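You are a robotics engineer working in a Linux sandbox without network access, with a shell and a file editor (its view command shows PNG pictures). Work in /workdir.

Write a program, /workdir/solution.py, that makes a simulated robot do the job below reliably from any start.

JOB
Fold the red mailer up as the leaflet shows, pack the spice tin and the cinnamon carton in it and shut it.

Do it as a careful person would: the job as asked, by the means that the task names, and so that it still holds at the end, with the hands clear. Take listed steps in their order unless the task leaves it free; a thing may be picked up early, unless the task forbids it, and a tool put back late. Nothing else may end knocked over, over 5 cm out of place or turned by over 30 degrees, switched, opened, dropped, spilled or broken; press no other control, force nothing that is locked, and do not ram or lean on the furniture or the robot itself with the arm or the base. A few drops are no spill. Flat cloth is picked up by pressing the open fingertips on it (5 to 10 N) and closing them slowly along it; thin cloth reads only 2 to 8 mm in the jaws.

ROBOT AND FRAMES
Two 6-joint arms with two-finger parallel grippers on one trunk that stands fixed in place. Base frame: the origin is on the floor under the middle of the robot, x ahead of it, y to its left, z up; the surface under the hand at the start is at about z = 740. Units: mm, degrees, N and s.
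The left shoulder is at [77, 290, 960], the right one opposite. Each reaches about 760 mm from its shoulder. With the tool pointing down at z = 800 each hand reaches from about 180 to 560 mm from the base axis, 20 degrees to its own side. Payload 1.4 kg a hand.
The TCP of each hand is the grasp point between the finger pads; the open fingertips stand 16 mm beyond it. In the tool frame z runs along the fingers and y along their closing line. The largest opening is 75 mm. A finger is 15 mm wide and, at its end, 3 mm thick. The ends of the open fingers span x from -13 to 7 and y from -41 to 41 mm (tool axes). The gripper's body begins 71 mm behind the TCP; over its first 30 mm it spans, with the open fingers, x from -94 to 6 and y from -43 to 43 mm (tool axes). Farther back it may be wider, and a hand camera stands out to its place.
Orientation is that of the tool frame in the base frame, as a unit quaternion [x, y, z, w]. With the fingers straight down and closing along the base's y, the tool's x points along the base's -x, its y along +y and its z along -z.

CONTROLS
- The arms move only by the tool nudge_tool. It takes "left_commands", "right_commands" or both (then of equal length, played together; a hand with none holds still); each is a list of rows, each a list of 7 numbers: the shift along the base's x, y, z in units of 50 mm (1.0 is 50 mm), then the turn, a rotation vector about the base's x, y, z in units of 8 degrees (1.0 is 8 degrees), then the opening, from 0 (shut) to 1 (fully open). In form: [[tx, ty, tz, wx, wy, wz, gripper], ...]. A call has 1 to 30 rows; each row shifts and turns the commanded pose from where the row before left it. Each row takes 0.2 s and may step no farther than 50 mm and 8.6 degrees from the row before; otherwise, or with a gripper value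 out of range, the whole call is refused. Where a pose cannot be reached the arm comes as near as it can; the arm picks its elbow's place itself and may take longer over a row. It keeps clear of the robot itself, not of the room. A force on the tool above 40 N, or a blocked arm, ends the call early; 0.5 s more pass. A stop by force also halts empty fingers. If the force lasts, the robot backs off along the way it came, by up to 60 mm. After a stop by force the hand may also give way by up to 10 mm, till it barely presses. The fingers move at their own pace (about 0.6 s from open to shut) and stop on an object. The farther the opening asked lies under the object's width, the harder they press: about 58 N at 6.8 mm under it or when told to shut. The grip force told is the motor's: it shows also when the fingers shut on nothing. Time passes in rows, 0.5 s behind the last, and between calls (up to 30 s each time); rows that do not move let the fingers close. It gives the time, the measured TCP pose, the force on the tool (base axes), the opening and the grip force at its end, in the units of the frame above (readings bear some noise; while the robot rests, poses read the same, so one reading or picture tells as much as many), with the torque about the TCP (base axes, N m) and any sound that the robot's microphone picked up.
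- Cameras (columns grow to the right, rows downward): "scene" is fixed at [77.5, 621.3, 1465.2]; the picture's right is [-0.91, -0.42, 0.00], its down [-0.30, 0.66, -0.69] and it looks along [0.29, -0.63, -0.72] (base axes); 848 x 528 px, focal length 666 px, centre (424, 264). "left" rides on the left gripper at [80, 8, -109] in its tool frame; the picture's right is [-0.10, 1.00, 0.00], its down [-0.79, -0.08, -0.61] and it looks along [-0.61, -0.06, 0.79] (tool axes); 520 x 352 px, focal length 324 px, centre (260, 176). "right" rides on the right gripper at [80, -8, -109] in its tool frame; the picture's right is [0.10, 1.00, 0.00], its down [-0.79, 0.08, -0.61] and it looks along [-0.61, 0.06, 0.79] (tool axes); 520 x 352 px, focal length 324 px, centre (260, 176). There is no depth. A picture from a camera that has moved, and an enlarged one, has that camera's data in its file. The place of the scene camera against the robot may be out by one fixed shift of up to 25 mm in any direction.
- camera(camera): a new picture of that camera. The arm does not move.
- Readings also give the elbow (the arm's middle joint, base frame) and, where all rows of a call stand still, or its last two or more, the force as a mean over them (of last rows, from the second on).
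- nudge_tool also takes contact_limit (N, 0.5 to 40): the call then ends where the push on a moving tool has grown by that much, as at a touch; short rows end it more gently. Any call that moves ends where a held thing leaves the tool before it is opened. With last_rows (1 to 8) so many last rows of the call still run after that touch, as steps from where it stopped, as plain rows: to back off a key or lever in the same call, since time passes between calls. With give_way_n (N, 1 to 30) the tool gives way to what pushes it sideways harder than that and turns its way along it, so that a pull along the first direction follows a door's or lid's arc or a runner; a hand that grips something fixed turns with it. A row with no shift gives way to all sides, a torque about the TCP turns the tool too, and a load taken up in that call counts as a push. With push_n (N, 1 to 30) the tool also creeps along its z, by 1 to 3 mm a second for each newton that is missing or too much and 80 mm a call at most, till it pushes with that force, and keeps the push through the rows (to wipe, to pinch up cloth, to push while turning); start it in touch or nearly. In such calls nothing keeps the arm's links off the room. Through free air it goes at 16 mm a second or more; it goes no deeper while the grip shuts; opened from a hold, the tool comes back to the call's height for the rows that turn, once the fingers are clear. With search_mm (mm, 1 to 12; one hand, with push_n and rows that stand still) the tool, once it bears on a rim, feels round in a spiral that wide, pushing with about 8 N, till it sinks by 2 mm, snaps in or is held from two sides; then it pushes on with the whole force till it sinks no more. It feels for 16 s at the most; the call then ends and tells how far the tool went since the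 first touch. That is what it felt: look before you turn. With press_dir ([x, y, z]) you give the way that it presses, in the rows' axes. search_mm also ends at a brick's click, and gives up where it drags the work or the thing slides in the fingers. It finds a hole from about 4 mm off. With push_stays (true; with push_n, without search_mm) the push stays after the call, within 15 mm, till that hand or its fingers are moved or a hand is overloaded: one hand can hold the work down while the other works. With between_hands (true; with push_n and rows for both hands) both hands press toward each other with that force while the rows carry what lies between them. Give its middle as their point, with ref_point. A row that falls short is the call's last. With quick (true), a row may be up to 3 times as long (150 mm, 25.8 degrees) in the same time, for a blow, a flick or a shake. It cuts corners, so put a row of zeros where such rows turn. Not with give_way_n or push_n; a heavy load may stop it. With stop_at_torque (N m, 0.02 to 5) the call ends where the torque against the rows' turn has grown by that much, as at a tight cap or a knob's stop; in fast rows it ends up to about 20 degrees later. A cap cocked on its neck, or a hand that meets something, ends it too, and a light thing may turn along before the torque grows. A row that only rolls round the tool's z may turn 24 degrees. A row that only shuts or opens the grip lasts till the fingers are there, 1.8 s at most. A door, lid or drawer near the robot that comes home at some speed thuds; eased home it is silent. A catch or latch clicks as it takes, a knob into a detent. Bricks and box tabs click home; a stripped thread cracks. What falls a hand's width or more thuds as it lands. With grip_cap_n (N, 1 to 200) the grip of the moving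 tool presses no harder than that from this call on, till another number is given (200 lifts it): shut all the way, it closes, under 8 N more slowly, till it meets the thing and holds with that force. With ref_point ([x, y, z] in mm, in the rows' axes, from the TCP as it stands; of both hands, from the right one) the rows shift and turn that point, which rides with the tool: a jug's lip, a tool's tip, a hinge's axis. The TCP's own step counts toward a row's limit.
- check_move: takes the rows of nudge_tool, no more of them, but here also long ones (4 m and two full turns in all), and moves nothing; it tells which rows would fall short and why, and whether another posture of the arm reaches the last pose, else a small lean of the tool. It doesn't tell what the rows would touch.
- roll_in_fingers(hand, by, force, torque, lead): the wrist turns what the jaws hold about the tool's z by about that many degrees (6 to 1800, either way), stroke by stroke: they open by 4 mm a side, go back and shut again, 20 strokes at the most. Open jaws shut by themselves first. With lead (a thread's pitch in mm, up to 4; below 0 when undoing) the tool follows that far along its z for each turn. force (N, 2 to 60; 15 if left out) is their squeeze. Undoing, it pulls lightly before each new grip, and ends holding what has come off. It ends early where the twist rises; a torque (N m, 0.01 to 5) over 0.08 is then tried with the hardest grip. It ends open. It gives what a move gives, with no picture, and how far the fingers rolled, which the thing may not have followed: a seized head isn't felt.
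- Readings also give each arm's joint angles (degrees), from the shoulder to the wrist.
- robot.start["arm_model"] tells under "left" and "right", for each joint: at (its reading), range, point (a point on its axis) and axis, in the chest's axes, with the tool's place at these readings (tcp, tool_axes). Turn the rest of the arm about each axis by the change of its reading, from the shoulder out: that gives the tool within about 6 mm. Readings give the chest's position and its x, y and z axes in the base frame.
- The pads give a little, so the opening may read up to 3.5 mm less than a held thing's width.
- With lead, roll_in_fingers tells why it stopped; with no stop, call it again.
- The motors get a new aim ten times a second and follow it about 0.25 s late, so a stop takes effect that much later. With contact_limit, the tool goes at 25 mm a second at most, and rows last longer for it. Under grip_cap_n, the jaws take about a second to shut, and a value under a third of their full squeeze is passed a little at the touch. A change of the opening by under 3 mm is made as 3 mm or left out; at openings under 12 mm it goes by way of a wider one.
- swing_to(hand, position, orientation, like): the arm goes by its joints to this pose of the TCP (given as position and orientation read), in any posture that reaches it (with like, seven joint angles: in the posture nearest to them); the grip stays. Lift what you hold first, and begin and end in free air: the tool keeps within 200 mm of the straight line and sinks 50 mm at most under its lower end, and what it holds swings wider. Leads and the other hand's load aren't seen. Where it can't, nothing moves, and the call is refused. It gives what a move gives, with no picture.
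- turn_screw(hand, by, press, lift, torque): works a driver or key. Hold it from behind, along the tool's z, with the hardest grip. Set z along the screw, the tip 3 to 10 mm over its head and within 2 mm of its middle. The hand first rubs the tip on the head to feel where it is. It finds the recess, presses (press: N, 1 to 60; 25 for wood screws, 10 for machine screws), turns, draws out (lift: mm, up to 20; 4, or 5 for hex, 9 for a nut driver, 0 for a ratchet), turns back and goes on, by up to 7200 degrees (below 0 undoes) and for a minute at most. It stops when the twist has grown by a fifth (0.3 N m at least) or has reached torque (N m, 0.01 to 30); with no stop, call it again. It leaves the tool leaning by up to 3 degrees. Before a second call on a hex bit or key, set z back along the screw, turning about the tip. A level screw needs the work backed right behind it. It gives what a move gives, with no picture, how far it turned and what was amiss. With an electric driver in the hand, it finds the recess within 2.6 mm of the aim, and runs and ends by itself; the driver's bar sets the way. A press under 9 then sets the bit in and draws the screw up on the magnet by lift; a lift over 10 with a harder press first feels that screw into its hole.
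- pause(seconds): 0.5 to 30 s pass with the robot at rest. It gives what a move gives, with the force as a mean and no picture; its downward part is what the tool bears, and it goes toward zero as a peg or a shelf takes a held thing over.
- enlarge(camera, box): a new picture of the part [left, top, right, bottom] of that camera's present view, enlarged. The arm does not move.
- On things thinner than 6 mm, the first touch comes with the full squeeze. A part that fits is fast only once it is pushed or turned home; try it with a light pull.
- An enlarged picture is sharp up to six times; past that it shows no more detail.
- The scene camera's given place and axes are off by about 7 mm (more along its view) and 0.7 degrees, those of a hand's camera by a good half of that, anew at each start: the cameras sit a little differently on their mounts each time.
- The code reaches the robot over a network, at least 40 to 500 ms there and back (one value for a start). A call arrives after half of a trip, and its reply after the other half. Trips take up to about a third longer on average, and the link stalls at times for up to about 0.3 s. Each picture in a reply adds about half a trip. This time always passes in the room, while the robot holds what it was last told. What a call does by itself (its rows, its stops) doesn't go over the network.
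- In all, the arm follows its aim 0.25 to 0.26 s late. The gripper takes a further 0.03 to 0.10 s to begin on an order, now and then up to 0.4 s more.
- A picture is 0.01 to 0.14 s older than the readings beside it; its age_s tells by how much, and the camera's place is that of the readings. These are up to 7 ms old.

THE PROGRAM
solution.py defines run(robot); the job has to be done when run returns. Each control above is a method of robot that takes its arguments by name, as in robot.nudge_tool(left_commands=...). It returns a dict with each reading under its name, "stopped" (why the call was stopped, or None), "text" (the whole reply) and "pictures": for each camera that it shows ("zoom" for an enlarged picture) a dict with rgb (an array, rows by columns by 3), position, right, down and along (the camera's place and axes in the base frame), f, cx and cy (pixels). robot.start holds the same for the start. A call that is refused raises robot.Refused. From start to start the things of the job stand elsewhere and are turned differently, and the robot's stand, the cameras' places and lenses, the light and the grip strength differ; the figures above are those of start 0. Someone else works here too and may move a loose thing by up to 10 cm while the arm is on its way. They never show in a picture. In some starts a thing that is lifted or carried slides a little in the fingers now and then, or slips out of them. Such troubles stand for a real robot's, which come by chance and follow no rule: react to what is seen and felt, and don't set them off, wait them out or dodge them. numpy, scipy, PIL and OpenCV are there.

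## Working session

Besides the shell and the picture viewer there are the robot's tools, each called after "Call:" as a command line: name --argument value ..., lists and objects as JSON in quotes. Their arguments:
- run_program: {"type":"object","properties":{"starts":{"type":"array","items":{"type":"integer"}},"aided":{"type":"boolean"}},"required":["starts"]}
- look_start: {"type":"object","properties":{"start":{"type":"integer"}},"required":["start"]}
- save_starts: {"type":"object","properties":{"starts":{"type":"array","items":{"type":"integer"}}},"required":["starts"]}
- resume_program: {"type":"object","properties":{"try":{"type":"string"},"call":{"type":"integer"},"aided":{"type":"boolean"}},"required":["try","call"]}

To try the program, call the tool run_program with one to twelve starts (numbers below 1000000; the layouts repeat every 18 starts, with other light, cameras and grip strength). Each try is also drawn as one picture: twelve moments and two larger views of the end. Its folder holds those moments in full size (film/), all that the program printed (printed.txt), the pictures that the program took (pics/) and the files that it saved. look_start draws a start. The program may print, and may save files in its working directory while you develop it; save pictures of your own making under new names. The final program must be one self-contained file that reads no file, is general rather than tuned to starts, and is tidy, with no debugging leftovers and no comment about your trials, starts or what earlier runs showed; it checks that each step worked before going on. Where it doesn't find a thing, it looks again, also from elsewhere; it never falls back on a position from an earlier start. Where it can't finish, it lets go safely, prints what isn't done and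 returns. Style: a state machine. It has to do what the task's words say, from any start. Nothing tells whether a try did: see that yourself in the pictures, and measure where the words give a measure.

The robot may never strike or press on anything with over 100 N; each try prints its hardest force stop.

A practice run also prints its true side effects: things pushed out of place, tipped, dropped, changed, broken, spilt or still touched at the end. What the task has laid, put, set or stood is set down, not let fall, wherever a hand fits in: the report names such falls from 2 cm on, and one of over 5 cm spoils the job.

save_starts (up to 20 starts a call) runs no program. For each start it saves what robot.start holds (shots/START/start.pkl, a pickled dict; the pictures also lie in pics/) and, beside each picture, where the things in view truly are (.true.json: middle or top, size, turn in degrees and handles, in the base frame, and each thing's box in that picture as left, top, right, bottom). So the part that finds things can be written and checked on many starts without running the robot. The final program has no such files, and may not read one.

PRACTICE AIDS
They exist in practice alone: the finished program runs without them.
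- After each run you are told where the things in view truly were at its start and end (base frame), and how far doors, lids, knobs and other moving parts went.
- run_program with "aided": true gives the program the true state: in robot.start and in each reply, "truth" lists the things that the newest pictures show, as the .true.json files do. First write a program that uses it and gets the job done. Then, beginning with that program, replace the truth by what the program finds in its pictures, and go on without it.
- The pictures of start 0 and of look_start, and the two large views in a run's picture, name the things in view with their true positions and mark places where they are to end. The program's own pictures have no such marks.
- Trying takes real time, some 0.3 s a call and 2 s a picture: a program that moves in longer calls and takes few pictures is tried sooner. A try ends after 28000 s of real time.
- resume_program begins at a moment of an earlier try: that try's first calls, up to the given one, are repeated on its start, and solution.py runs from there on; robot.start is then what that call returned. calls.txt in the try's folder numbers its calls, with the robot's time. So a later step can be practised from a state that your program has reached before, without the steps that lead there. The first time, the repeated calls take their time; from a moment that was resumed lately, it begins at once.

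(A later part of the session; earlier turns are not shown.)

```bash
cd /workdir; cat src/d_hands.py; cat src/c_motion.py
```

```text
# ---------------------------------------------------------------- hand poses
# Poses in the mailer's frame are written for the left hand; `sided` mirrors them for the right.

BENCH = vec(385, 0, 0)
FLIP = np.diag([1.0, -1, 1, 1])
SETTING_TIME = 4


def sided(hand, T):
    return T if hand == "left" else FLIP @ T @ FLIP


def flat_hand(lean, swing=0.0, forward=0.0):
    """Fingers closing along v and camera to the front; tipped to the front, leant out, then swung round to the front."""
    return rot(Z, swing) @ rot(X, -lean) @ rot(Y, -forward) @ DOWN


def edge_hand(lean, forward=0.0):
    """Fingers closing along u and camera to the side; leant out to the side, then to the front."""
    return rot(Y, -forward) @ rot(X, -lean) @ frame(-Z, Y)


def overhand(lean):
    """Like edge_hand, but with the camera on the inner side, where the fingers have their straight edge."""
    return edge_hand(lean) @ rot(Z, 180)


def tip_at(point, rotation, tip=TIP):
    return pose(np.asarray(point, float) - rotation @ tip, rotation)


LID_VIEW = tip_at((10, 150, 230), edge_hand(22))
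WALL_VIEW = tip_at((-50, 125, 150), flat_hand(0, 0, 10))


def finger(rotation, direction, opening=OPEN):
    """The tip, in the tool's frame, of the finger that lies farther in this direction."""
    return TIP + np.sign(rotation[:, 1] @ direction) * opening / 2 * Y


def standing(u, v, rotation):
    """The pose with the fingertips' lower corner on the card."""
    return tip_at((u, v, CARD), rotation, vec(0.5 - 5.5 * np.sign(rotation[2, 0]), 0, TIP[2]))


def front_hold(angle, radius=26):
    """The pose that pinches the front wall, standing at this angle, with the fingertips this far from its crease."""
    return about(vec(-HALF_DEPTH, 0, CARD / 2), Y, angle - 90) @ tip_at((-HALF_DEPTH, 58, radius), edge_hand(30))


def astride(v, z, lean, opening=SHUT):
    """The pose for work on a side wall, given by where the inner fingertip is."""
    rotation = flat_hand(lean, 0, 22)
    return tip_at((-22, v, z), rotation, finger(rotation, -Y, opening))


def upright_by(angle):
    """The direction that is tipped by this angle from straight up toward the front."""
    return vec(-sin(angle), 0, cos(angle))


def on_lid(angle, radius, v, out=CARD / 2):
    """A point on the outside of the lid, lowered by this angle, this far from its hinge."""
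    return vec(HALF_DEPTH, v, HEIGHT + CARD / 2) + radius * upright_by(angle) + out * upright_by(angle - 90)


def lid_press(lid, radius, forward=-8, opening=OPEN):
    """The pose in which the rear one of the open fingers lies on the lid."""
    rotation = edge_hand(35, forward)
    return tip_at(on_lid(lid, radius, -5), rotation, finger(rotation, X, opening) + 4 * X)


def raised(T, height):
    return pose(height * Z) @ T


def backed(T, distance):
    """The pose drawn back along the fingers."""
    return T @ pose(-distance * Z)


def down(newtons):
    return -newtons * Z


def laid(place, height=0.0):
    return pose((*place[:2], TABLE + height), rot(Z, place[2]))


def grasp(lean):
    """The pose, in a pack's frame, that holds it across its middle, leaning toward the camera's side."""
    return tip_at((0, 0, 11), flat_hand(0, 0, lean))


def clear_of_lid(u):
    """How far a hand that reaches into the mailer at u has to lean to the front for its wrist to clear the upright lid."""
    return np.degrees(np.arcsin(np.clip((u + 28) / 190, 0, 0.5)))


def bearing(hand, place):
    """The direction, in degrees, in which this arm reaches out to a place."""
    return np.degrees(np.arctan2(place[1] - SIGN[hand] * 300, place[0] - 60))


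def nearer_hand(place):
    return "left" if place[1] > 0 else "right"


def easiest(options, ease, enough=10):
    """The first option that is easy enough, or else the one that comes nearest to that."""
    return max(options, key=lambda option: min(ease(option), enough))


def wing_reach(place):
    """With the flat blank at this place: the hand nearer to a wing, how far it tips back to prise it, and the room left."""
    def ease(tip_back):
        return min(room(hand, laid(place) @ sided(hand, tip_at((190, 110, 12), flat_hand(-rock, 0, tip_back)))) for rock in (0, 22))

    hand = min(HANDS, key=lambda side: np.linalg.norm(apply(laid(place), (190, SIGN[side] * 143, 0))[:2] - (77, SIGN[side] * 290)))
    return hand, easiest((5, 12, 20), ease, 6), max(map(ease, (5, 12, 20)))


def handiness(place):
    """Above 0 where the flat blank has a wing within reach and leaves both hands room in front of the trunk."""
    return min(wing_reach(place)[2] - 5, (place[0] - 215 * abs(sin(place[2])) - 230) / 2)


# ---------------------------------------------------------------- moves and looks that the steps share

class Hands:
    def __init__(self, robot):
        self.rig = Rig(robot)
        self.holder = self.load = None
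        self.last_seen, self.set_in = {}, set()

    @property
    def belief(self):
        return self.rig.belief

    def angle(self, crease):
        return self.belief.angles[crease]

    def at(self, hand, T):
        return self.belief.box @ sided(hand, T)

    def towards(self, hand, direction):
        return self.belief.box[:3, :3] @ (vec(1, SIGN[hand], 1) * direction)

    def room(self, hand, *poses):
        return min(room(hand, self.at(hand, T)) for T in poses)

    def unturned(self, hand):
        """The turn that takes most of the mailer's heading out of a hand's pose."""
        return rot(Z, -0.6 * SIGN[hand] * self.belief.place[2])

    def is_at(self, place, shift, turn):
        miss = self.belief.place - place
        return np.hypot(*miss[:2]) < shift and abs(miss[2]) < turn

    def has_card(self, hand):
        return 0.8 < self.rig.width(hand) < 8

    def go(self, hand, *poses, **options):
        return self.rig.path(hand).to(*[self.at(hand, T) for T in poses], **options)

    def swing(self, hand, goal, **options):
        """The path to a pose in the base frame that rolls the wrist the way its joint can go."""
        path = self.rig.path(hand)
        start = path.last[0]
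        _, _, axes, angles = arm_posture(hand, start)
        roll = arm_posture(hand, goal)[3][5] - angles[5]
        if abs(roll) > 110:
            path.to(pose((start + goal)[:3, 3] / 2, rot(axes[5], roll / 2) @ start[:3, :3]), **options)
        return path.to(goal, **options)

    def press(self, hand, T, newtons, grip=SHUT):
        """The path that comes down gently on the card at T and presses on it."""
        return (self.go(hand, raised(T, 70), grip=grip).to(self.at(hand, raised(T, 12)))
                .to(self.at(hand, raised(T, -2)), step=5).to(self.at(hand, T), push=down(newtons)))

    def braced(self, path):
        """Plays one hand's path while the other, which holds the mailer, counters its sideways push."""
        T, opening, force = self.rig.row[OTHER[path.hand]]
        rows = [(T, opening, force * Z - push * (1, 1, 0)) for _, _, push in path.rows]
        self.rig.run(path, Path(OTHER[path.hand], rows[-1], rows))

    def rise(self, hand, height):
        path = self.rig.path(hand)
        return path.to(path.last[0]).to(raised(path.last[0], height))

    def let_go(self, hand):
        """Opens a hand a little and draws it back along its fingers, then up."""
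        rig = self.rig
        rig.relax(hand, rig.row[hand][1])
        start = rig.row[hand][0]
        rig.try_run(rig.path(hand).stay(0.4).stay(0.6, grip=min(rig.width(hand) + 14, OPEN)), grip_cap_n=200)
        if start[2, 3] < TABLE + 190:
            ways = [[backed(start, back), raised(backed(start, back), up)] for back in (70, 35, 0) for up in (90, 50, 20)]
            rig.try_run(rig.path(hand).to(*easiest(ways, lambda way: min(room(hand, T) for T in way), 2), step=20))

    # ------------------------------------------------------------ the mailer

    def lookout(self, hand):
        """The pose beside the mailer from which a hand's camera sees all of it, and in which the hand is out of the way."""
        options = [tip_at((-nearer, 215, 160), self.unturned(hand) @ edge_hand(4)) for nearer in (0, 30, 60, 90)]
        return easiest(options, lambda T: self.room(hand, T), 8)

    def take_lookouts(self, grip=OPEN):
        self.rig.run(*[self.swing(hand, self.at(hand, self.lookout(hand)), grip=grip) for hand in HANDS])

    def measure(self, views, shift, expected):
        """Fits the mailer's place and the creases named, each given as (expected, least, most). Tells if it fits."""
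        belief, before = self.belief, (self.belief.state.copy(), self.belief.cov.copy())
        creases = {name.replace("_", " "): angles for name, angles in expected.items()}
        for name, (angle, _, _) in creases.items():
            belief.expect_angle(name, angle, 5)
        belief.expect_place(belief.place, min(shift, 40), min(shift / 3, 10))
        if shift > 40:
            belief.expect_place(belief.search_place(views, belief.place, shift, 54), 40, 10)
        for _ in range(2 if creases else 1):
            if 8 < shift <= 40:
                belief.expect_place(belief.search_place(views, belief.place, 42, 18), 6, 2)
            for name, (_, least, most) in creases.items():
                belief.scan_angle(views, name, np.arange(least, most + 1, 4.0))
        views = sorted(views, key=lambda view: -(view.card > 0).sum())
        counts = [shift > 40 and belief.fit(view, belief.search_place([view], belief.place, 42, 6)) or belief.fit(view) for view in views]
        if max(counts) > 25:
            return True
        belief.state, belief.cov = before
        for view in views:
            belief.aim_view(view)
        return False

    def inspect(self, hands=HANDS, shift=6, **expected):
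        views = [self.rig.look(hand) for hand in hands]
        require(self.measure(views, shift, expected) or self.measure(views, 30, expected), "the mailer is not where it should be")

    def look_over(self, **options):
        self.take_lookouts(SHUT)
        self.inspect(**options)

    def look_at_lid(self, **expected):
        self.rig.run(*[self.go(hand, LID_VIEW, grip=OPEN) for hand in HANDS])
        self.inspect(shift=12, **expected)

    def overview(self, x=340, y=140, yaw=0, z=975, middle=0):
        """Takes both hands high over the table and gives their pictures."""
        rig = self.rig
        rig.run(*[self.swing(hand, pose((x, middle + SIGN[hand] * y, z), flat_hand(0, SIGN[hand] * yaw)), grip=OPEN) for hand in HANDS])
        return [rig.look(hand) for hand in HANDS]

    def calibrate(self):
        """A good fit of the blank in a hand's picture shows how far that arm truly stands from where it reads."""
        belief, unsure = self.belief, set(HANDS)
        for x, yaw in ((295, -25), (280, 0), (310, -50)):
            for view in self.overview(x, 115, yaw, 955, np.clip(belief.place[1], -90, 90)):
                if belief.fit(view, belief.search_place([view], belief.place, 56, 12)) > 70:
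                    unsure.discard(view.camera)
            if not unsure:
                return
        raise Snag("a hand's camera gets no good view of the blank")

    def find_mailer(self, **expected):
        for viewpoint in ((340, 140), (290, 150, -20), (330, 260, -60)):
            if self.measure(self.overview(*viewpoint) + [self.rig.look("scene")], 224, expected):
                return
        raise Snag("the mailer is nowhere to be seen")

    def hold_front(self, hand, angle=86):
        """Pinches the front wall upright and presses the mailer down on the bench; the other hand then lets go of it."""
        rig, belief, before = self.rig, self.belief, self.holder
        if before == hand:
            return
        first = min(self.angle("front"), angle)
        rig.run(self.go(hand, pose(80 * upright_by(90 - first)) @ front_hold(first), grip=40)
                .to(self.at(hand, front_hold(first)), step=25).stay(1.0, grip=SHUT))
        require(self.has_card(hand), "the front wall is not in the jaws")
        if before is None and not (first > 80 and self.is_at(BENCH, 12, 3)):
            rig.run(self.go(hand, front_hold(angle), push=down(4)))
            belief.expect_place(BENCH, 8, 3)
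            belief.expect_angle("front", angle, 0.5)
            rig.run(self.go(hand, front_hold(angle), push=down(3), step=10, turn=3))
        rig.run(self.go(hand, front_hold(angle), push=down(18)))
        self.release_front()
        self.holder = hand

    def release_front(self):
        if self.holder:
            path, self.holder = self.rig.path(self.holder), None
            self.rig.run(path.to(path.last[0]).stay(0.6, grip=40).to(raised(path.last[0], 80)))

    def prise(self, hand, flap, edge, outward, camera_side, tip_back, most):
        """One open finger pins the card, the other pinches a flat flap's edge and rocks it up; it stays a little raised."""
        rig, gap = self.rig, 6
        upright = rot(np.cross(Z, camera_side), tip_back) @ frame(-Z, camera_side)
        pin, bite = edge + (gap - OPEN) * outward + CARD * Z, OPEN - gap

        def rocked(angle, opening=OPEN):
            return tip_at(pin, rot(np.cross(outward, Z), angle) @ upright, finger(upright, -outward, opening) + 4 * X)

        def pinching(angle, opening):
            return trim @ self.at(hand, rocked(angle, opening))

        def settle(first):
            """Rocks the hand from this angle until the pinning finger takes the load from the one on the table."""
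            rig.run(rig.path(hand).to(raised(pinching(first, OPEN), 10), step=8).to(raised(pinching(first, OPEN), 3), step=5))
            for angle in np.arange(first, 2.5):
                rig.run(rig.path(hand).to(pinching(angle, OPEN), step=5, push=down(12)).stay(0.2))
                if np.cross(self.towards(hand, outward), Z) @ rig.reading[hand + "_ft_torque"] < -0.1:
                    break
            return settle(first - 4) if angle == first > -12 else angle

        most = next((a for a in range(most, 16, -4) if self.room(hand, rocked(a)) > 5), 16)
        rig.run(self.go(hand, raised(rocked(0), 100), raised(rocked(0), 60), grip=OPEN))
        self.inspect([hand], 8)
        level = -2
        for attempt in range(5):
            if self.angle(flap) > (7 if attempt else 14):
                return
            rig.run(self.go(hand, raised(rocked(level - 3), 14), step=25))
            trim = pose(rig.lag(hand) * (1, 1, 0))
            level = settle(level - 3.5)
            for start, angle in ((level - 0.5, 20), (level, most)):
                rig.try_run(rig.path(hand).to(pinching(start, OPEN), push=down(18)).to(pinching(start, bite), push=down(18), grip=bite - 3)
                            .stay(0.6).stay(1.0, grip=bite - 22), grip_cap_n=11)
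                rig.try_run(rig.path(hand).to(pinching(start + 4, bite), push=down(18), turn=2)
                            .to(pinching(angle, bite - angle / 8), push=down(18)).stay(0.2))
                rig.try_run(rig.path(hand).stay(0.4, grip=OPEN).to(pinching(angle / 2, OPEN), push=down(6)))
< truncated lines 331-365 >
...e a pack: the place with its heading turned to suit the wrist, the lean, and the room left."""
        def ease(option):
            hold = laid(option[0]) @ grasp(option[1])
            return min(room(hand, hold), room(hand, raised(hold, 45)), 12 + option[1])

        options = [(vec(*place[:2], place[2] + turn), lean) for lean in (14, 22, 8, 30, 0, -10) for turn in (0, 180)]
        best = easiest(options, ease)
        return (*best, ease(best))

    def close_look(self, hand, ware, place, aside):
        """Brings a hand's camera over a place, or this far aside from it to shift any glare, and gives what it sees of the pack."""
        if self.is_inside(place):
            self.take_lookouts()
            self.rig.run(self.go(hand, tip_at((-10, 52, 145), edge_hand(1, 7))))
            view = self.rig.look(hand)
            self.rig.run(self.go(hand, self.lookout(hand)))
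            self.measure([view], 6, {})
            return ware.sight(view, inside=True)
        turned, lean, _ = self.grip_for(hand, place)
        headings = (turned[2], bearing(hand, place), bearing(hand, place) - SIGN[hand] * 60)
        viewpoints = [laid((*place[:2], heading)) @ grasp(tilt) @ pose((back, aside, -105))
                      for back in (50, 100, 150) for heading in headings for tilt in (min(lean, 14), 20, -10)]
        viewpoint = easiest(viewpoints, lambda T: room(hand, T), 6)
        self.rig.run(self.swing(hand, viewpoint, grip=OPEN))
        return ware.sight(self.rig.look(hand))

    def clues(self, ware):
        """Places where the pack may be: where it was last, then what ever more pictures show."""
        if ware.name in self.last_seen:
            yield self.belief.place if ware.name in self.set_in else self.last_seen[ware.name]
        for viewpoint in ((330, 330), (340, 200, 50), (290, 150, -20), (300, 400, -50)):
            views = self.overview(*viewpoint) + [self.rig.look("scene")]
            for place, _ in sorted((ware.sight(view) for view in views), key=lambda sighting: sighting[1]):
                if place is not None:
                    yield place

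    def find(self, ware):
        """The pack's place as a hand's camera sees it from close by, and that hand."""
        for place in self.clues(ware):
            for aside, tolerance in ((0, 2.5), (40, 3), (-40, 4.5)):
                if not (170 < place[0] < 760 and abs(place[1]) < 680):
                    break
                aim, hand = place, nearer_hand(place)
                place, misfit = self.close_look(hand, ware, aim, aside)
                if place is None:
                    break
                if misfit < tolerance * (2.4 if self.is_inside(place) else 1) and np.linalg.norm((place - aim)[:2]) < 45:
                    self.last_seen[ware.name] = place
                    return place, hand
        raise Snag(f"the {ware.name} is nowhere to be seen")

    def rake(self, hand, place):
        """Presses shut fingertips on a pack that is out of reach and draws it nearer. Gives where it should then be."""
        way = -vec(cos(bearing(hand, place)), sin(bearing(hand, place)), 0)
        distance = easiest(range(30, 121, 15), lambda far: self.grip_for(hand, place + far * way)[2], 14)
        touches = [laid((*place[:2], bearing(hand, place))) @ tip_at((0, 0, Ware.THICK), flat_hand(-SIGN[hand] * lean, -SIGN[hand] * 90))
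                   for lean in (20, 35, 50, 60)]
        touch = easiest(touches, lambda T: min(room(hand, T), room(hand, raised(T, 40))))
        drawn = pose(distance * way) @ touch
        self.rig.run(self.swing(hand, raised(touch, 40), grip=SHUT).to(raised(touch, 8), step=15).to(touch, step=4, push=down(5))
                     .to(drawn, step=8, push=down(5) + 2 * way).stay(0.2).to(raised(drawn, 50), step=15))
        return place + distance * way

    def fetch(self, ware):
        """Finds a pack and, where it lies too far out, draws it within reach. Gives its place and the hand to take it."""
        for _ in range(4):
            place, hand = self.find(ware)
            if place[0] < 450 or self.is_inside(place) or self.grip_for(hand, place)[2] > 4:
                return place, hand
            self.last_seen[ware.name] = self.rake(hand, place)
        raise Snag(f"the {ware.name} is out of reach")

    def has_ware(self, hand, ware):
        return abs(self.rig.width(hand) - ware.width) < 7

    def take(self, hand, ware, hold, opening=OPEN):
        """Shuts the jaws on a pack at this pose of the base frame and lifts it a little."""
        rig = self.rig
        self.set_in.discard(ware.name)
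        rig.run(self.swing(hand, backed(hold, 45), grip=opening).to(hold, step=10))
        require(rig.lag(hand)[2] > -5, f"a finger came down on the {ware.name}")
        rig.run(rig.path(hand).stay(1.4, grip=SHUT), grip_cap_n=20)
        self.load = (hand, ware, hold)
        self.carry(rig.path(hand).to(raised(hold, 22), step=10))

    def carry(self, path):
        hand, ware, _ = self.load
        try:
            self.rig.run(path, carrying=True)
        finally:
            tool = self.rig.tool(hand)
            self.last_seen[ware.name] = vec(*tool[:2, 3], np.degrees(np.arctan2(-tool[0, 1], tool[1, 1])))
        require(self.has_ware(hand, ware), f"the {ware.name} is not in the jaws")

    def set_down(self, T, spread):
        """Lowers the pack until it bears, opens the jaws by this much and draws them out along the fingers."""
        rig, (hand, ware, _) = self.rig, self.load
        self.carry(rig.path(hand).to(T, step=5, push=down(3)).stay(0.4))
        require(rig.lag(hand)[2] > -16, f"the {ware.name} came down on something")
        self.load = None
        rig.run(rig.path(hand).stay(0.8, grip=rig.width(hand) + spread).to(backed(T, 25), step=8).to(backed(T, 70), step=15), grip_cap_n=200)

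    def put_back(self):
        """Returns a pack that is still in the jaws to where it was taken from."""
        if self.load and self.has_ware(*self.load[:2]):
            hand, _, hold = self.load
            self.rig.relax(hand, SHUT)
            over = [raised(T, TABLE + 115 - T[2, 3]) for T in (self.rig.tool(hand), hold)]
            self.carry(self.rig.path(hand).to(*over, raised(hold, 12), step=20))
            self.set_down(hold, 12)
        self.load = None


# ---------------------------------------------------------------- moving the arms

class Snag(Exception):
    """A step did not go as planned."""


def require(condition, otherwise):
    if not condition:
        raise Snag(otherwise)


STIFFNESS = vec(80, 80, 80, 20, 15, 10)
FRICTION = vec(0.12, 0.5, 0.4, 0.2, 0.28, 0.2)
OPEN, SHUT = 75.0, 0.0
TIP = vec(2, 0, 16)


def row_size(a, b):
    return vec(np.linalg.norm(b[:3, 3] - a[:3, 3]), np.linalg.norm(turn_between(a, b)))


class Path:
    """Rows for one hand: the true pose wanted, the opening, and the force that the fingertips are to exert."""

    def __init__(self, hand, last, rows=()):
        self.hand, self.last, self.rows = hand, last, list(rows)

    def to(self, *poses, step=42, turn=7.5, grip=None, push=(0, 0, 0)):
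        for goal in poses:
            start, opening, force = self.last
            count = int(np.ceil(max(*row_size(start, goal) / (step, turn), np.linalg.norm(force - push) / 4, 1)))
            self.rows += [(blend(start, goal, share), opening if grip is None else grip, force + share * (push - force))
                          for share in np.arange(1, count + 1) / count]
            self.last = self.rows[-1]
        return self

    def stay(self, seconds, grip=None):
        self.last = (self.last[0], self.last[1] if grip is None else grip, self.last[2])
        self.rows += [self.last] * int(round(seconds / 0.2))
        return self


class Rig:
    """The two arms and their cameras, driven in true poses."""

    def __init__(self, robot):
        self.robot, self.reading = robot, dict(robot.start)
        self.belief = Belief({hand: inv(self.read(hand)) @ self.view(hand).told for hand in HANDS})
        self.aim, self.row, self.sense, self.clicks = {}, {}, {}, 0
        for hand in HANDS:
            self.restart(hand, self.width(hand))

    def restart(self, hand, opening):
        """Takes the motors' aim to be where the hand stands, as it is at the start and after a stop."""
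        self.aim[hand], self.sense[hand] = self.read(hand), np.zeros(6)
        self.relax(hand, opening)

    def relax(self, hand, opening):
        """Lets the next path begin where the hand stands, with no force."""
        self.row[hand] = (self.tool(hand), opening, np.zeros(3))

    def call(self, control, **arguments):
        reply = getattr(self.robot, control)(**arguments)
        self.clicks += str(reply.get("heard")).count("click")
        self.reading.update(reply)
        return reply

    def read(self, hand):
        return pose(self.reading[hand + "_position"], Rotation.from_quat(self.reading[hand + "_orientation"]).as_matrix())

    def tool(self, hand):
        return self.belief.true_tool(hand, self.read(hand))

    def width(self, hand):
        return self.reading[hand + "_gripper_width"]

    def lag(self, hand):
        """From where the fingertips are to where they should be."""
        return apply(self.row[hand][0], TIP) - apply(self.tool(hand), TIP)

    def view(self, camera):
        return View(camera, self.reading["pictures"][camera])

    def true_up(self, hand):
        """In free air a hand stands where it is told to, so a clear miss is an error in what its aim is taken to be."""
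        read, wanted, aim = self.read(hand), self.belief.reading_for(hand, self.row[hand][0]), self.aim[hand]
        if (row_size(read, wanted) > (4.5, 1.5)).any():
            self.aim[hand] = blend(aim, pose((aim + read - wanted)[:3, 3], read[:3, :3] @ wanted[:3, :3].T @ aim[:3, :3]), 0.8)

    def look(self, camera):
        self.call("camera", camera=camera)
        if camera in HANDS:
            self.true_up(camera)
        view = self.view(camera)
        self.belief.aim_view(view)
        return view

    def path(self, hand):
        return Path(hand, self.row[hand])

    def aims(self, hand, rows):
        """The motors' aims for these rows: offset so that the soft joints overcome their friction and exert the force."""
        aims, sense = [], self.sense[hand]
        before = arm_posture(hand, self.belief.reading_for(hand, self.row[hand][0]))[3]
        for goal, _, force in rows:
            aim = self.belief.reading_for(hand, goal)
            _, points, axes, angles = arm_posture(hand, aim)
            sense, before = np.clip(sense + (angles - before) / 0.35, -1, 1), angles
            torques = (axes * np.cross(apply(aim, TIP) - points, force)).sum(1) / 1000
            for point, axis, offset in reversed(list(zip(points, axes, np.degrees(torques / STIFFNESS) + FRICTION * sense))):
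                aim = about(point, axis, offset) @ aim
            if arm_posture(hand, aim)[0] < -7:
                raise Snag(f"the {hand} hand cannot reach {np.round(goal[:3, 3])}")
            aims.append((aim, sense))
        return aims

    def steps(self, rows):
        """The rows cut into steps that nudge_tool takes: for each the number of its row and the aims at its end."""
        plans = {hand: self.aims(hand, rows[hand]) for hand in rows}
        steps, before = [], dict(self.aim)
        for number in range(len(next(iter(rows.values())))):
            aims = {hand: plans[hand][number][0] for hand in rows}
            parts = 1 + int(max(np.max(row_size(before[hand], aims[hand]) / (49.5, 8.5)) for hand in rows))
            steps += [(number, {hand: blend(before[hand], aims[hand], part / parts) for hand in rows})
                      for part in range(1, parts + 1)]
            before = aims
        return steps, plans

    def send(self, steps, rows, options):
        """One call of nudge_tool. Gives its reply, and how many of the steps it began."""
        before, commands = dict(self.aim), {hand: [] for hand in rows}
        for number, aims in steps:
            for hand, aim in aims.items():
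                commands[hand].append([*(aim - before[hand])[:3, 3] / 50, *turn_between(before[hand], aim) / 8,
                                       rows[hand][number][1] / OPEN])
            before = aims
        reply = self.call("nudge_tool", **{hand + "_commands": np.array(commands[hand]).tolist() for hand in rows}, **options)
        short = {hand: str(reply[key]) for key in reply for hand in rows if key.startswith(hand + " hand out of reach")}
        row = re.search(r"row (\d+)", reply["stopped"] or "".join(short.values()))
        count = min(int(row[1]), len(steps)) if row else len(steps)
        before = steps[count - 2][1] if count > 1 else dict(self.aim)
        number, aims = steps[count - 1]
        self.aim.update(aims)
        self.row.update({hand: rows[hand][number] for hand in rows})
        for hand, text in short.items():
            missing = vec(*re.search(r"short by ([\d.]+) mm and ([\d.]+) deg", text).groups())
            shares = 1 - np.minimum(missing / (row_size(before[hand], aims[hand]) + 1e-6), 1)
            self.aim[hand] = pose(blend(before[hand], aims[hand], shares[0])[:3, 3], blend(before[hand], aims[hand], shares[1])[:3, :3])
            goal = [aims[hand] for row, aims in steps if row == number][-1]
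            if (row_size(self.aim[hand], goal) > (16, 10)).any():
                raise Snag(f"the {hand} hand falls short: {text}")
        return reply, count

    def run(self, *paths, carrying=False, **options):
        """Plays the paths together. Card that springs out of the jaws is no reason to stop; a lost load is."""
        length = max(len(path.rows) for path in paths)
        rows = {path.hand: path.rows + [path.last] * (length - len(path.rows)) for path in paths}
        while length:
            steps, plans = self.steps(rows)
            reply, count = self.send(steps[:30], rows, options)
            done = steps[count - 1][0] + 1
            self.sense.update({hand: plans[hand][done - 1][1] for hand in rows})
            if count < len(steps) and count == 30:
                done = steps[count][0]
            if reply["stopped"]:
                done -= 1
                rows = {hand: rows.get(hand, [self.row[hand]] * length) for hand in HANDS}
                for hand in HANDS:
                    self.restart(hand, self.row[hand][1])
                if carrying or "held thing" not in reply["stopped"]:
                    raise Snag(f"a move ended early: {reply['stopped']}")
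            rows, length = {hand: rest[done:] for hand, rest in rows.items()}, length - done

    def try_run(self, path, **options):
        """Plays a path that may well end early; the other hand then takes up its hold again."""
        hold = self.path(OTHER[path.hand]).stay(0.2)
        try:
            self.run(path, **options)
        except Snag:
            self.run(hold)

    def wait(self, seconds):
        self.call("pause", seconds=seconds)
```

```bash
cd /workdir; sed -n 262,468p src/e_job.py
```

```text
        rig.run(self.go(hand, front_hold(86), push=down(3), step=10).to(self.at(hand, front_hold(86)), push=down(18)))
        self.holder = hand
        self.inspect([other], 8, back=(72, 20, 96))

    def fold_ears(self, hand):
        """A fingertip bends both ears of one side well past square."""
        rig = self.rig
        self.hold_front(OTHER[hand])
        if self.angle("back") < 52:
            self.prop_back(hand, 3)
        for wall, end in (("front", -1), ("back", 1)):
            if self.angle(f"{hand} {wall} ear") > 58:
                continue

            def behind(angle, radius=43, gap=4):
                sway = np.interp(angle, (20, 60, 100, 130), (4, 1, 2, 10)) if wall == "back" else 0
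                height = np.interp(angle, (10, 60, 110), (17, 26, 30)) if wall == "back" else 31
                swing = np.interp(angle, (10, 120), (10, 42) if wall == "back" else (0, 18))
                hinge, radius = vec(end * HALF_DEPTH + sway, 95, height), radius - 5 * (angle > 110)
                return tip_at(hinge + radius * vec(-end * sin(angle), cos(angle), 0) + gap * vec(end * cos(angle), sin(angle), 0),
                              flat_hand(57, swing))

            start = behind(0, 40, 36 if wall == "front" else 50)
            path = self.go(hand, pose((0, 60, 30)) @ start, grip=SHUT).to(self.at(hand, start), step=30)
            for angle in (10, 35, 60, 80, 100, 122, 145):
                path.to(self.at(hand, behind(angle)), step=14, push=self.towards(hand, -3 * vec(end * cos(angle), sin(angle), 0)))
            rig.run(path)
            rig.wait(SETTING_TIME)
            blocked = np.linalg.norm(rig.lag(hand)) > 18
            rig.run(self.go(hand, behind(115), behind(85), behind(65, 44, 20), tip_at((end * 10, 185, 50), flat_hand(57, 10))))
            require(not blocked, f"the {hand} {wall} ear does not give")
            self.belief.expect_angle(f"{hand} {wall} ear", 88, 5)
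        rig.run(self.go(hand, WALL_VIEW, grip=OPEN))
        self.inspect([hand], back=(66, 20, 96), **{hand + " back ear": (88, -24, 100)})
        folded = self.angle(hand + " back ear") > 58
        rig.run(self.go(hand, self.lookout(hand), grip=SHUT))
        self.inspect([hand], back=(self.angle("back"), 20, 96))
        return None if folded or self.visits[self.state] > 3 else self.state

    def right_ears(self):
        return self.fold_ears("right")

    def left_ears(self):
        return self.fold_ears("left")

    def prop_back(self, hand, newtons):
        """Pushes the back wall upright."""
        def behind(u, v=85):
            return self.at(hand, tip_at((u, v, 35), flat_hand(67, 2)))

        rig, start = self.rig, np.interp(self.angle("back"), (24, 36, 56), (185, 140, 104))
        rig.run(rig.path(hand).to(raised(behind(60, 205), 50), behind(start, 170), behind(start), grip=SHUT))
        rig.run(rig.path(hand).to(behind(62), step=12, push=self.towards(hand, -newtons * X)).stay(2)
                .to(behind(95), behind(90, 185), raised(behind(30, 205), 40), self.at(hand, self.lookout(hand))))
        self.measure([rig.look(hand)], 6, {"back": (84, 20, 96)})

    def lift_flap(self, hand):
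        """The other hand tips the mailer, so that a finger gets under the flat side flap and can swing it up."""
        rig, holder = self.rig, OTHER[hand]
        held, before, sideways = rig.row[holder][0], rig.lag(holder), self.belief.box[:3, 1]
        tilted = about(self.at(holder, pose((0, HALF_WIDTH, 0)))[:3, 3], SIGN[hand] * self.belief.box[:3, 0], 10) @ held
        rig.run(rig.path(holder).to(held, push=down(3)).to(tilted, turn=3, push=down(3)),
                self.go(hand, astride(246, 110, 45), astride(246, 30, 45), grip=SHUT).to(self.at(hand, astride(244, 12, 45)), step=10))
        rig.run(self.go(hand, astride(203, 12, 48), step=12))
        rig.run(rig.path(holder).to(held, turn=3, push=down(3)).to(held, push=down(18)))
        self.belief.expect_place(self.belief.place + sideways * (sideways @ (before - rig.lag(holder))), 3, 1)
        path = rig.path(hand)
        for angle, opening in ((15, 0), (30, 0), (45, 0), (62, 58), (78, 58), (92, 58)):
            path.to(self.at(hand, astride(HALF_WIDTH + 105 * cos(angle), 105 * sin(angle), 50, opening)), step=12, grip=opening,
                    push=self.towards(hand, 2.5 * vec(0, -sin(angle), cos(angle))))
        rig.run(path)

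    def catch_flap(self, hand):
        """Takes a side flap that stands curled between the open jaws and pushes its outer wall upright."""
        path = self.go(hand, astride(175, 150, 55, OPEN), astride(170, 94, 55, OPEN), grip=OPEN)
        path.to(self.at(hand, astride(95, 94, 55, OPEN)), step=15)
        self.rig.run(path.to(self.at(hand, astride(60, 101, 55, OPEN)), step=8, push=self.towards(hand, -3 * Y)))

    def roll_wall(self, hand, curl):
        """One finger rolls the flap over the ears while the other keeps the outer wall upright, and levers its tabs home."""
        rig = self.rig

        def jaws(*where):
            return self.at(hand, astride(*where))

        path = rig.path(hand)
        for roll, lean, opening, newtons in ((22, 56, 58, 4), (45, 56, 59, 5), (68, 46, 59, 5), (90, 32, 57, 4), (106, 25, 53, 4),
                                             (122, 17, 46, 4), (137, 9, 38, 3), (152, 2, 29, 2), (163, 2, 20, 0), (172, 5, 13, 0)):
            v, z = vec(95, 66) + 44 * vec(-sin(roll), cos(roll)) + 4 * vec(cos(roll), sin(roll))
            if curl < 60 or roll > 60:
                push = -newtons * (roll > curl - 15) * vec(0, cos(min(roll, 90)), sin(min(roll, 90)))
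                path.to(jaws(v, z, lean, opening), step=6, turn=4, grip=opening, push=self.towards(hand, push))
            if roll in (45, 90, 122, 152):
                rig.run(path)
                path = rig.path(hand)
        rig.run(path.to(jaws(90, 25, 7, 9), turn=3, grip=SHUT).stay(1.2))
        if rig.width(hand) > 13:
            rig.run(rig.path(hand).to(jaws(90, 27, 13, 9), turn=3).stay(0.8))
        rig.try_run(rig.path(hand).to(jaws(91, 26, 0, 9), turn=3, push=down(12)), grip_cap_n=32)
        for lean in (-7, -14, -20):
            rig.try_run(rig.path(hand).to(jaws(91, 26, lean, 9 - 0.4 * lean), turn=3, push=down(12)).stay(0.4))
        rig.run(rig.path(hand).to(jaws(91, 28, -20, 17), grip=36).stay(0.6).to(jaws(79, 30, 0, 36), turn=4)
                .to(jaws(78, 110, 0, 36), step=30), grip_cap_n=200)

    def seat_wall(self, hand):
        """Presses on the top of a side wall, to push its tabs right into their slots."""
        self.rig.run(self.press(hand, tip_at((8, 94, HEIGHT + CARD), edge_hand(-1, 14)), 20).stay(0.6))
        self.rig.run(self.rise(hand, 60))

    def wall_stands(self, hand):
        """Looks along a side wall, which springs outward unless its tabs hold it."""
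        self.rig.run(self.go(hand, WALL_VIEW, grip=OPEN))
        view = self.rig.look(hand)
        self.belief.scan_angle([view], hand + " outer", np.arange(0, 93, 4.0))
        if self.angle(hand + " outer") < 72:
            self.measure([view], 8, {})
            return False
        for crease in side_flap(hand) + [hand + " front ear", hand + " back ear"]:
            self.belief.expect_angle(crease, 90, 0.3)
        return True

    def lock_wall(self, hand):
        """The left wall comes first, while the front and the back wall can still give."""
        self.hold_front(OTHER[hand], 86 if hand == "left" else 88)
        clicks, tries = self.rig.clicks, self.visits[self.state]
        if tries == 1 or not self.wall_stands(hand):
            if hand == "left":
                self.prop_back(hand, 6)
            curl = self.angle(hand + " top") + self.angle(hand + " inner")
            if curl < 60:
                self.lift_flap(hand)
            else:
                self.catch_flap(hand)
            self.roll_wall(hand, curl)
            for crease in side_flap(hand):
                self.belief.expect_angle(crease, 90 if self.rig.clicks > clicks else 50, 5)
            if not self.wall_stands(hand):
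                return self.state
        self.seat_wall(hand)
        return None if self.rig.clicks > clicks or tries > 3 else self.state

    def left_wall(self):
        return self.lock_wall("left")

    def right_wall(self):
        if self.lock_wall("right"):
            return "right_wall"
        self.release_front()
        self.belief.expect_angle("front", 90, 1)
        self.belief.expect_angle("back", 89, 1)
        self.look_over()
        return None

    def square_up(self):
        """Draws the open box back to the bench by its front wall, where it has been pushed away."""
        if not self.is_at(BENCH, 24, 6):
            self.take_lookouts()
            self.hold_front(nearer_hand(self.belief.place), 90)
            self.release_front()
            self.look_over(shift=12)

    # ------------------------------------------------------------ packing

    def extent(self, ware, place):
        """The least and the greatest u and v that a pack takes up in the mailer."""
        corners = apply(inv(self.belief.box), ware.solid(place)[0])[:, :2]
        return corners.min(0), corners.max(0)

    def put_in(self, hand, ware, place):
        """Takes a pack, from the table or from a wrong place in the mailer, and sets it down on the floor.

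        The tin goes to the middle. The carton goes behind it, and is let go before the front finger wedges the tin forward.
        """
        rig, other = self.rig, OTHER[hand]
        depth, gap = (3, 0) if ware is TIN else (42, 10)

        def holding(u, z, v=4):
            return self.at(hand, pose((u, v, z), rot(Y, -clear_of_lid(u)) @ rot(Z, -90)) @ grasp(lean))

        rig.run(self.swing(other, self.at(other, self.lookout(other)), grip=OPEN))
        self.inspect([other], 8)
        rig.run(self.go(other, pose(120 * Y) @ self.lookout(other)))
        if self.is_inside(place):
            lean, (u, _, heading) = 14, self.in_mailer(place)
            flat = laid((*place[:2], self.belief.place[2] + heading - 180 * (hand == "left")), CARD + 2) @ grasp(lean)
            rig.run(rig.path(hand).to(holding(0, 105, 30), grip=ware.width + 14))
            self.take(hand, ware, about(flat[:3, 3], self.belief.box[:3, 1], -clear_of_lid(u)) @ flat, ware.width + 14)
        else:
            place, lean, _ = self.grip_for(hand, place)
            self.take(hand, ware, laid(place) @ grasp(lean))
            self.carry(self.swing(hand, holding(-20, 24, 250), step=25))
            self.carry(rig.path(hand).to(holding(-10, 92, 190), holding(0, 92), step=30))
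        self.carry(rig.path(hand).to(holding(0.8 * depth, 50), holding(depth, 22 + gap), step=10))
        self.set_down(holding(depth, CARD + gap + max(rig.lag(hand)[2], 0) + ware.width / 2 * sin(clear_of_lid(depth))), 5)
        self.set_in.add(ware.name)
        rig.run(rig.path(hand).to(holding(0, 110, 30), self.at(hand, self.lookout(hand))))

    def slide(self, hand, start, shift, newtons):
        """Shut fingertips come down at a point in the mailer and move level from there, pressing down with this force."""
        def tip(u, v, z):
            return self.at(hand, tip_at((u, SIGN[hand] * v, z), edge_hand(14, clear_of_lid(u))))

        rig, end = self.rig, start + (*shift, 0)
        rig.run(rig.path(hand).to(tip(0, SIGN[hand] * 30, 120), tip(*start[:2], 45), grip=SHUT).to(tip(*start), step=8, push=down(newtons))
                .to(tip(*end), step=4, push=down(newtons) + self.belief.box[:3, :2] @ unit(shift) * (0.5 + 0.7 * newtons)).stay(0.4))
        rig.run(rig.path(hand).to(tip(*end[:2], 45), step=12).to(tip(0, SIGN[hand] * 30, 120), self.at(hand, self.lookout(hand))))
```

```bash
cd /workdir; sed -n 328,372p src/d_hands.py; cat src/a_geometry.py; cat src/b_wares.py
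```

```text
                rig.try_run(rig.path(hand).to(pinching(start + 4, bite), push=down(18), turn=2)
                            .to(pinching(angle, bite - angle / 8), push=down(18)).stay(0.2))
                rig.try_run(rig.path(hand).stay(0.4, grip=OPEN).to(pinching(angle / 2, OPEN), push=down(6)))
            rig.run(self.rise(hand, 15).to(self.at(hand, raised(rocked(0), 60))), grip_cap_n=200)
            self.inspect([hand], 4, **{flap: (9, 0, 60)})
        require(self.angle(flap) > 7, f"the {flap} does not come off the table")

    def take_wing(self, hand, beside):
        """Pinches a wing of the upright lid, while the other hand plays the path beside."""
        hold = self.wing_hold(self.angle("back"), min(self.angle(hand + " wing"), 20))
        self.rig.run(self.go(hand, pose((-50, 30, 0)) @ backed(hold, 60), backed(hold, 60), grip=OPEN), beside)
        self.rig.run(self.go(hand, hold, step=25).stay(1.0, grip=SHUT))
        require(self.has_card(hand), "the lid's wing is not in the jaws")

    def wing_hold(self, back, wing):
        poses = panel_poses({"back": back, "lid": self.angle("lid"), "left wing": wing})
        return poses["left wing"] @ tip_at((188, 108, CARD / 2), rot(Y, 90) @ edge_hand(50))

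    def leave_wing(self, hand, hold):
        outside = backed(hold, 60)
        self.rig.run(self.rig.path(hand).stay(0.4, grip=OPEN).to(self.at(hand, outside), self.at(hand, pose((-60, 30, 0)) @ outside)))

    # ------------------------------------------------------------ the packs

    def stand_by(self, hand):
        return self.swing(hand, pose((350, SIGN[hand] * 270, 930), flat_hand(0, -SIGN[hand] * 45)), grip=OPEN)

    def in_mailer(self, place):
        """A pack's place in the mailer's frame."""
        u, v, _ = apply(inv(self.belief.box), (*place[:2], TABLE))
        return vec(u, v, (place[2] - self.belief.place[2]) % 180)

    def is_inside(self, place):
        u, v, _ = self.in_mailer(place)
        return self.angle("front") > 80 and -HALF_DEPTH - 12 < u < 2 * HALF_DEPTH and abs(v) < HALF_WIDTH + 12

    def grip_for(self, hand, place):
        """How best to take a pack: the place with its heading turned to suit the wrist, the lean, and the room left."""
        def ease(option):
            hold = laid(option[0]) @ grasp(option[1])
            return min(room(hand, hold), room(hand, raised(hold, 45)), 12 + option[1])

        options = [(vec(*place[:2], place[2] + turn), lean) for lean in (14, 22, 8, 30, 0, -10) for turn in (0, 180)]
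        best = easiest(options, ease)
        return (*best, ease(best))
"""Folds the flat red mailer into a box, packs the spice tin and the cinnamon carton in it and shuts it.

A model of the mailer's panels is fitted to the pictures; one filter keeps the mailer's place, its crease angles and the
arms' errors. The soft arms exert a force by aiming beyond where they are to be. `Job` is the state machine.
"""

import copy
import re
from collections import Counter
from functools import partial

import cv2
import numpy as np
from scipy.optimize import least_squares
from scipy.spatial.transform import Rotation

# ---------------------------------------------------------------- geometry (mm, degrees)

X, Y, Z = np.eye(3)
TABLE = 740.0
HANDS = ("left", "right")
SIGN = {"left": 1, "right": -1}
OTHER = {"left": "right", "right": "left"}


def vec(*values):
    return np.array(values, float)


def unit(v):
    return np.asarray(v, float) / np.linalg.norm(v)


def sin(degrees):
    return np.sin(np.radians(degrees))


def cos(degrees):
    return np.cos(np.radians(degrees))


def rot(axis, degrees):
    return cv2.Rodrigues(np.asarray(axis, float) * np.radians(degrees))[0]


def turn_between(a, b):
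    """Rotation vector, in degrees, that turns pose a into pose b."""
    return Rotation.from_matrix(b[:3, :3] @ a[:3, :3].T).as_rotvec(degrees=True)


def pose(position=(0, 0, 0), rotation=np.eye(3)):
    T = np.eye(4)
    T[:3, :3], T[:3, 3] = rotation, position
    return T


def inv(T):
    return pose(-T[:3, 3] @ T[:3, :3], T[:3, :3].T)


def apply(T, points):
    return np.asarray(points, float) @ T[:3, :3].T + T[:3, 3]


def about(point, axis, degrees):
    R = rot(axis, degrees)
    return pose(point - R @ point, R)


def twist(six):
    return pose(six[:3], rot(six[3:], 1.0))


def frame(z, x):
    z = unit(z)
    x = unit(x - z * np.dot(x, z))
    return np.column_stack([x, np.cross(z, x), z])


def blend(a, b, share):
    return pose(a[:3, 3] + share * (b[:3, 3] - a[:3, 3]), rot(turn_between(a, b), share) @ a[:3, :3])


DOWN = frame(-Z, -X)

# ---------------------------------------------------------------- the arms

JOINT_LOW = vec(-148, -88, 2, -88, 2, -118)
JOINT_HIGH = vec(173, 118, 175, 88, 178, 118)
UPPER_ARM, FOREARM, WRIST_LINK = 264.0, 252.24, 73.9


def arm_posture(hand, T):
    """For a tool pose: the room left to the nearest limit, and a point on and the axis of each joint."""
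    mirror = vec(1, SIGN[hand], 1)
    x, z = T[:3, 0] * mirror, T[:3, 2] * mirror
    base = vec(60, 300, 960)
    wrist = T[:3, 3] * mirror - 166.5 * z - 44 * x
    out = unit((wrist - base) * vec(1, 1, 0))
    across = vec(-out[1], out[0], 0)
    link = unit(z - (z @ across) * across)
    normal = np.cross(link, across)
    shoulder, fore_end = base + 20 * out, wrist - WRIST_LINK * link
    r, h = (fore_end - shoulder) @ out, (fore_end - shoulder)[2]
    bend = np.arccos(np.clip((r * r + h * h - UPPER_ARM ** 2 - FOREARM ** 2) / (2 * UPPER_ARM * FOREARM), -1, 1))
    lift = np.arctan2(r, h) - np.arctan2(FOREARM * np.sin(bend), UPPER_ARM + FOREARM * np.cos(bend))
    elbow = shoulder + UPPER_ARM * (np.sin(lift) * out + np.cos(lift) * Z)
    pitch = np.arctan2(link @ out, link[2]) % (2 * np.pi)
    bend += np.radians(13.76)
    angles = np.degrees([-np.arctan2(out[1], out[0]), lift, bend, pitch - lift - bend,
                         np.arccos(-z @ across), np.arctan2(np.cross(normal, x) @ z, -normal @ x)])
    spare = min((angles - JOINT_LOW).min(), (JOINT_HIGH - angles).min(), (505 - np.hypot(r, h)) / 2)
    points = np.array([base, shoulder, elbow, fore_end, wrist, wrist]) * mirror
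    axes = np.array([-Z, across, across, across, normal, -z]) * mirror * SIGN[hand]
    return spare, points, axes, angles


HULL = np.array([(x, side * y, z) for side in (1, -1)
                 for x, y, z in ((110, 20, -103), (110, 20, -131), (-94, 43, -54), (-94, 43, -101),
                                 (6, 43, -71), (-74, 25, -195), (-14, 25, -195))])
TRUNK_FRONT, TRUNK_TOP = 158.0, 884.0


def room(hand, T):
    """How far a tool pose keeps from the arm's limits (degrees) and from the trunk's plate (2 mm to a degree)."""
    hull = apply(T, HULL)
    return min(arm_posture(hand, T)[0], np.maximum(hull[:, 0] - TRUNK_FRONT, hull[:, 2] - TRUNK_TOP).min() / 2)


# ---------------------------------------------------------------- the mailer
# Its frame lies on the table under the middle of the floor: u toward the lid, v to the left.

CARD = 2.8
HALF_DEPTH, HALF_WIDTH, HEIGHT, LID = 59.0, 98.3, 65.0, 114.5


def mirrored(half):
    return half + [(u, -v) for u, v in half[::-1] if v]


def blank_panels():
    """name: (parent, a point of its crease, its direction away from the crease, its outline), all when flat."""
    panels = {
        "floor": (None, (0, 0), (0, 0), mirrored([(59, 98.3), (-59, 98.3)])),
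        "front": ("floor", (-59, 0), (-1, 0), mirrored([(-59, 95.5), (-124, 95.5), (-124, 10), (-117, 7), (-114, 0)])),
        "back": ("floor", (59, 0), (1, 0), mirrored([(124, 95.5), (59, 95.5)])),
        "lid": ("back", (124, 0), (1, 0), mirrored([(238.5, 87.8), (124, 87.8)])),
        "tuck": ("lid", (238.5, 0), (1, 0),
                 mirrored([(296.5, 59), (294.7, 68.2), (289.5, 76), (281.7, 81.2), (272.5, 83), (238.5, 83)])),
    }
    ear = [(121.3, 95), (119.3, 125.5), (106, 150.2), (65.3, 150.2), (62, 146.7), (62, 95)]
    wing = [(231.3, 87), (211.8, 143.3), (174.5, 143.3), (160, 134.5), (148.7, 124.8), (138.5, 114.5),
            (131, 105), (127.5, 96), (127.5, 87)]
    for side, s in SIGN.items():
        for name, parent, v, outline in (
                ("front ear", "front", 95, [(-u, v) for u, v in ear]),
                ("back ear", "back", 95, ear),
                ("wing", "lid", 87, wing),
                ("outer", "floor", 98.3, [(60.2, 98.3), (60.2, 163.4), (-60.2, 163.4), (-60.2, 98.3)]),
                ("top", side + " outer", 163.4, [(56, 163.4), (56, 170.2), (-56, 170.2), (-56, 163.4)]),
                ("inner", side + " top", 170.2, [(56, 170.2), (52.7, 233.3), (-52.7, 233.3), (-56, 170.2)])):
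            panels[f"{side} {name}"] = (parent, (0, s * v), (0, s), [(a, s * b) for a, b in outline])
    return {name: (parent, vec(*crease, CARD / 2), vec(*away, 0), np.array(outline, float))
            for name, (parent, crease, away, outline) in panels.items()}


PANELS = blank_panels()
CREASES = [name for name in PANELS if name != "floor"]
CREASE_AXIS = {name: np.cross(PANELS[name][2], Z) for name in CREASES}


def side_flap(side):
    """The three creases over which a side flap rolls up into a double wall."""
    return [f"{side} {name}" for name in ("outer", "top", "inner")]


def panel_poses(angles):
    """Where each panel's flat coordinates lie in the mailer's frame when it is folded by these angles."""
    poses = {"floor": np.eye(4)}
    for name in CREASES:
        parent, crease = PANELS[name][:2]
        poses[name] = poses[parent] @ about(crease, CREASE_AXIS[name], angles.get(name, 0.0))
    return poses


def slab(outline, low, high):
    return np.array([[(u, v, z) for u, v in outline] for z in (low, high)], float)


SLABS = {name: slab(panel[3], 0, CARD) for name, panel in PANELS.items()}


# ---------------------------------------------------------------- the tin and the carton

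def greenness(rgb):
    return (rgb[..., 1] - rgb[..., 0]) / (rgb[..., 1] + rgb[..., 0] + 14)


def yellowness(rgb):
    return (rgb[..., :2].min(-1) - rgb[..., 2]) / (rgb[..., 1] + rgb[..., 2] + 14)


class Ware:
    """A flat pack with a coloured rim. Its place is x, y and the heading of its long side.

    The levels tell how far its tint lies above the table's, everywhere and at its best: on the table, and in the mailer.
    """

    THICK = 20.0
    SPOKES = np.array([(cos(a), sin(a)) for a in range(0, 360, 10)]).T

    def __init__(self, name, length, width, chamfer, tint, levels):
        self.name, self.length, self.width, self.tint, self.levels = name, length, width, tint, levels
        half = [(length / 2, width / 2 - chamfer), (length / 2 - chamfer, width / 2)]
        self.outline = np.array(mirrored(half + [(-u, v) for u, v in half[::-1]]))

    def solid(self, place, floor=0.0):
        return apply(pose((*place[:2], TABLE + floor), rot(Z, place[2])), slab(self.outline, 0, self.THICK))

    def clearance(self, place, rectangles):
        rim = self.solid(place)[0]
        rim = np.vstack([rim, (rim + np.roll(rim, 1, 0)) / 2])
        return min((abs(apply(inv(T), rim)[:, :2] - middle) - half).max(1).min() for T, middle, half in rectangles)

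    def patches(self, view, inside):
        """The pixels of each patch in the picture that has this pack's colour and about its size."""
        tint, (weak, strong) = self.tint(view.smooth), self.levels[inside]
        tint = tint - np.percentile(tint[view.card < 0], 85)
        count, labels = cv2.connectedComponents(cv2.morphologyEx(np.uint8(tint > weak), cv2.MORPH_CLOSE, np.ones((5, 5))))
        for label in np.flatnonzero(np.bincount(labels[tint > strong], minlength=count) > 25):
            pixels = np.argwhere(labels == label)[:, ::-1] + 0.5
            sides = cv2.minAreaRect(np.float32(view.on_level(pixels, TABLE + self.THICK)[:, :2]))[1]
            if 0.45 < max(sides) / self.length < 1.7 and min(sides) > 12:
                yield pixels

    def match(self, view, pixels, floor):
        """The place where the pack's outline fits this patch best, and the mean misfit in mm."""
        middle, _, heading = cv2.minAreaRect(np.float32(view.on_level(pixels, TABLE + floor + 0.7 * self.THICK)[:, :2]))
        reach = (pixels @ self.SPOKES).max(0)
        scale = np.linalg.norm(vec(*middle, TABLE) - view.pose[:3, 3]) / view.f

        def misfit(place):
            return scale * ((view.pixel(self.solid(place, floor).reshape(-1, 3)) @ self.SPOKES).max(0) - reach)

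        best = min((least_squares(misfit, (*middle, heading + turn), loss="soft_l1") for turn in (0, 90)), key=lambda fit: fit.cost)
        return best.x, abs(best.fun).mean()

    def sight(self, view, inside=False):
        """The best match in the picture; with a great misfit the pack is partly hidden."""
        matches = [self.match(view, pixels, CARD * inside) for pixels in self.patches(view, inside)]
        return min(matches, key=lambda match: match[1], default=(None, np.inf))


CARTON = Ware("cinnamon carton", 110, 44, 1, greenness, ((0.06, 0.11), (-0.13, 0.07)))
TIN = Ware("spice tin", 85, 52, 3, yellowness, ((0.12, 0.22), (0.24, 0.32)))
WARES = (CARTON, TIN)
```

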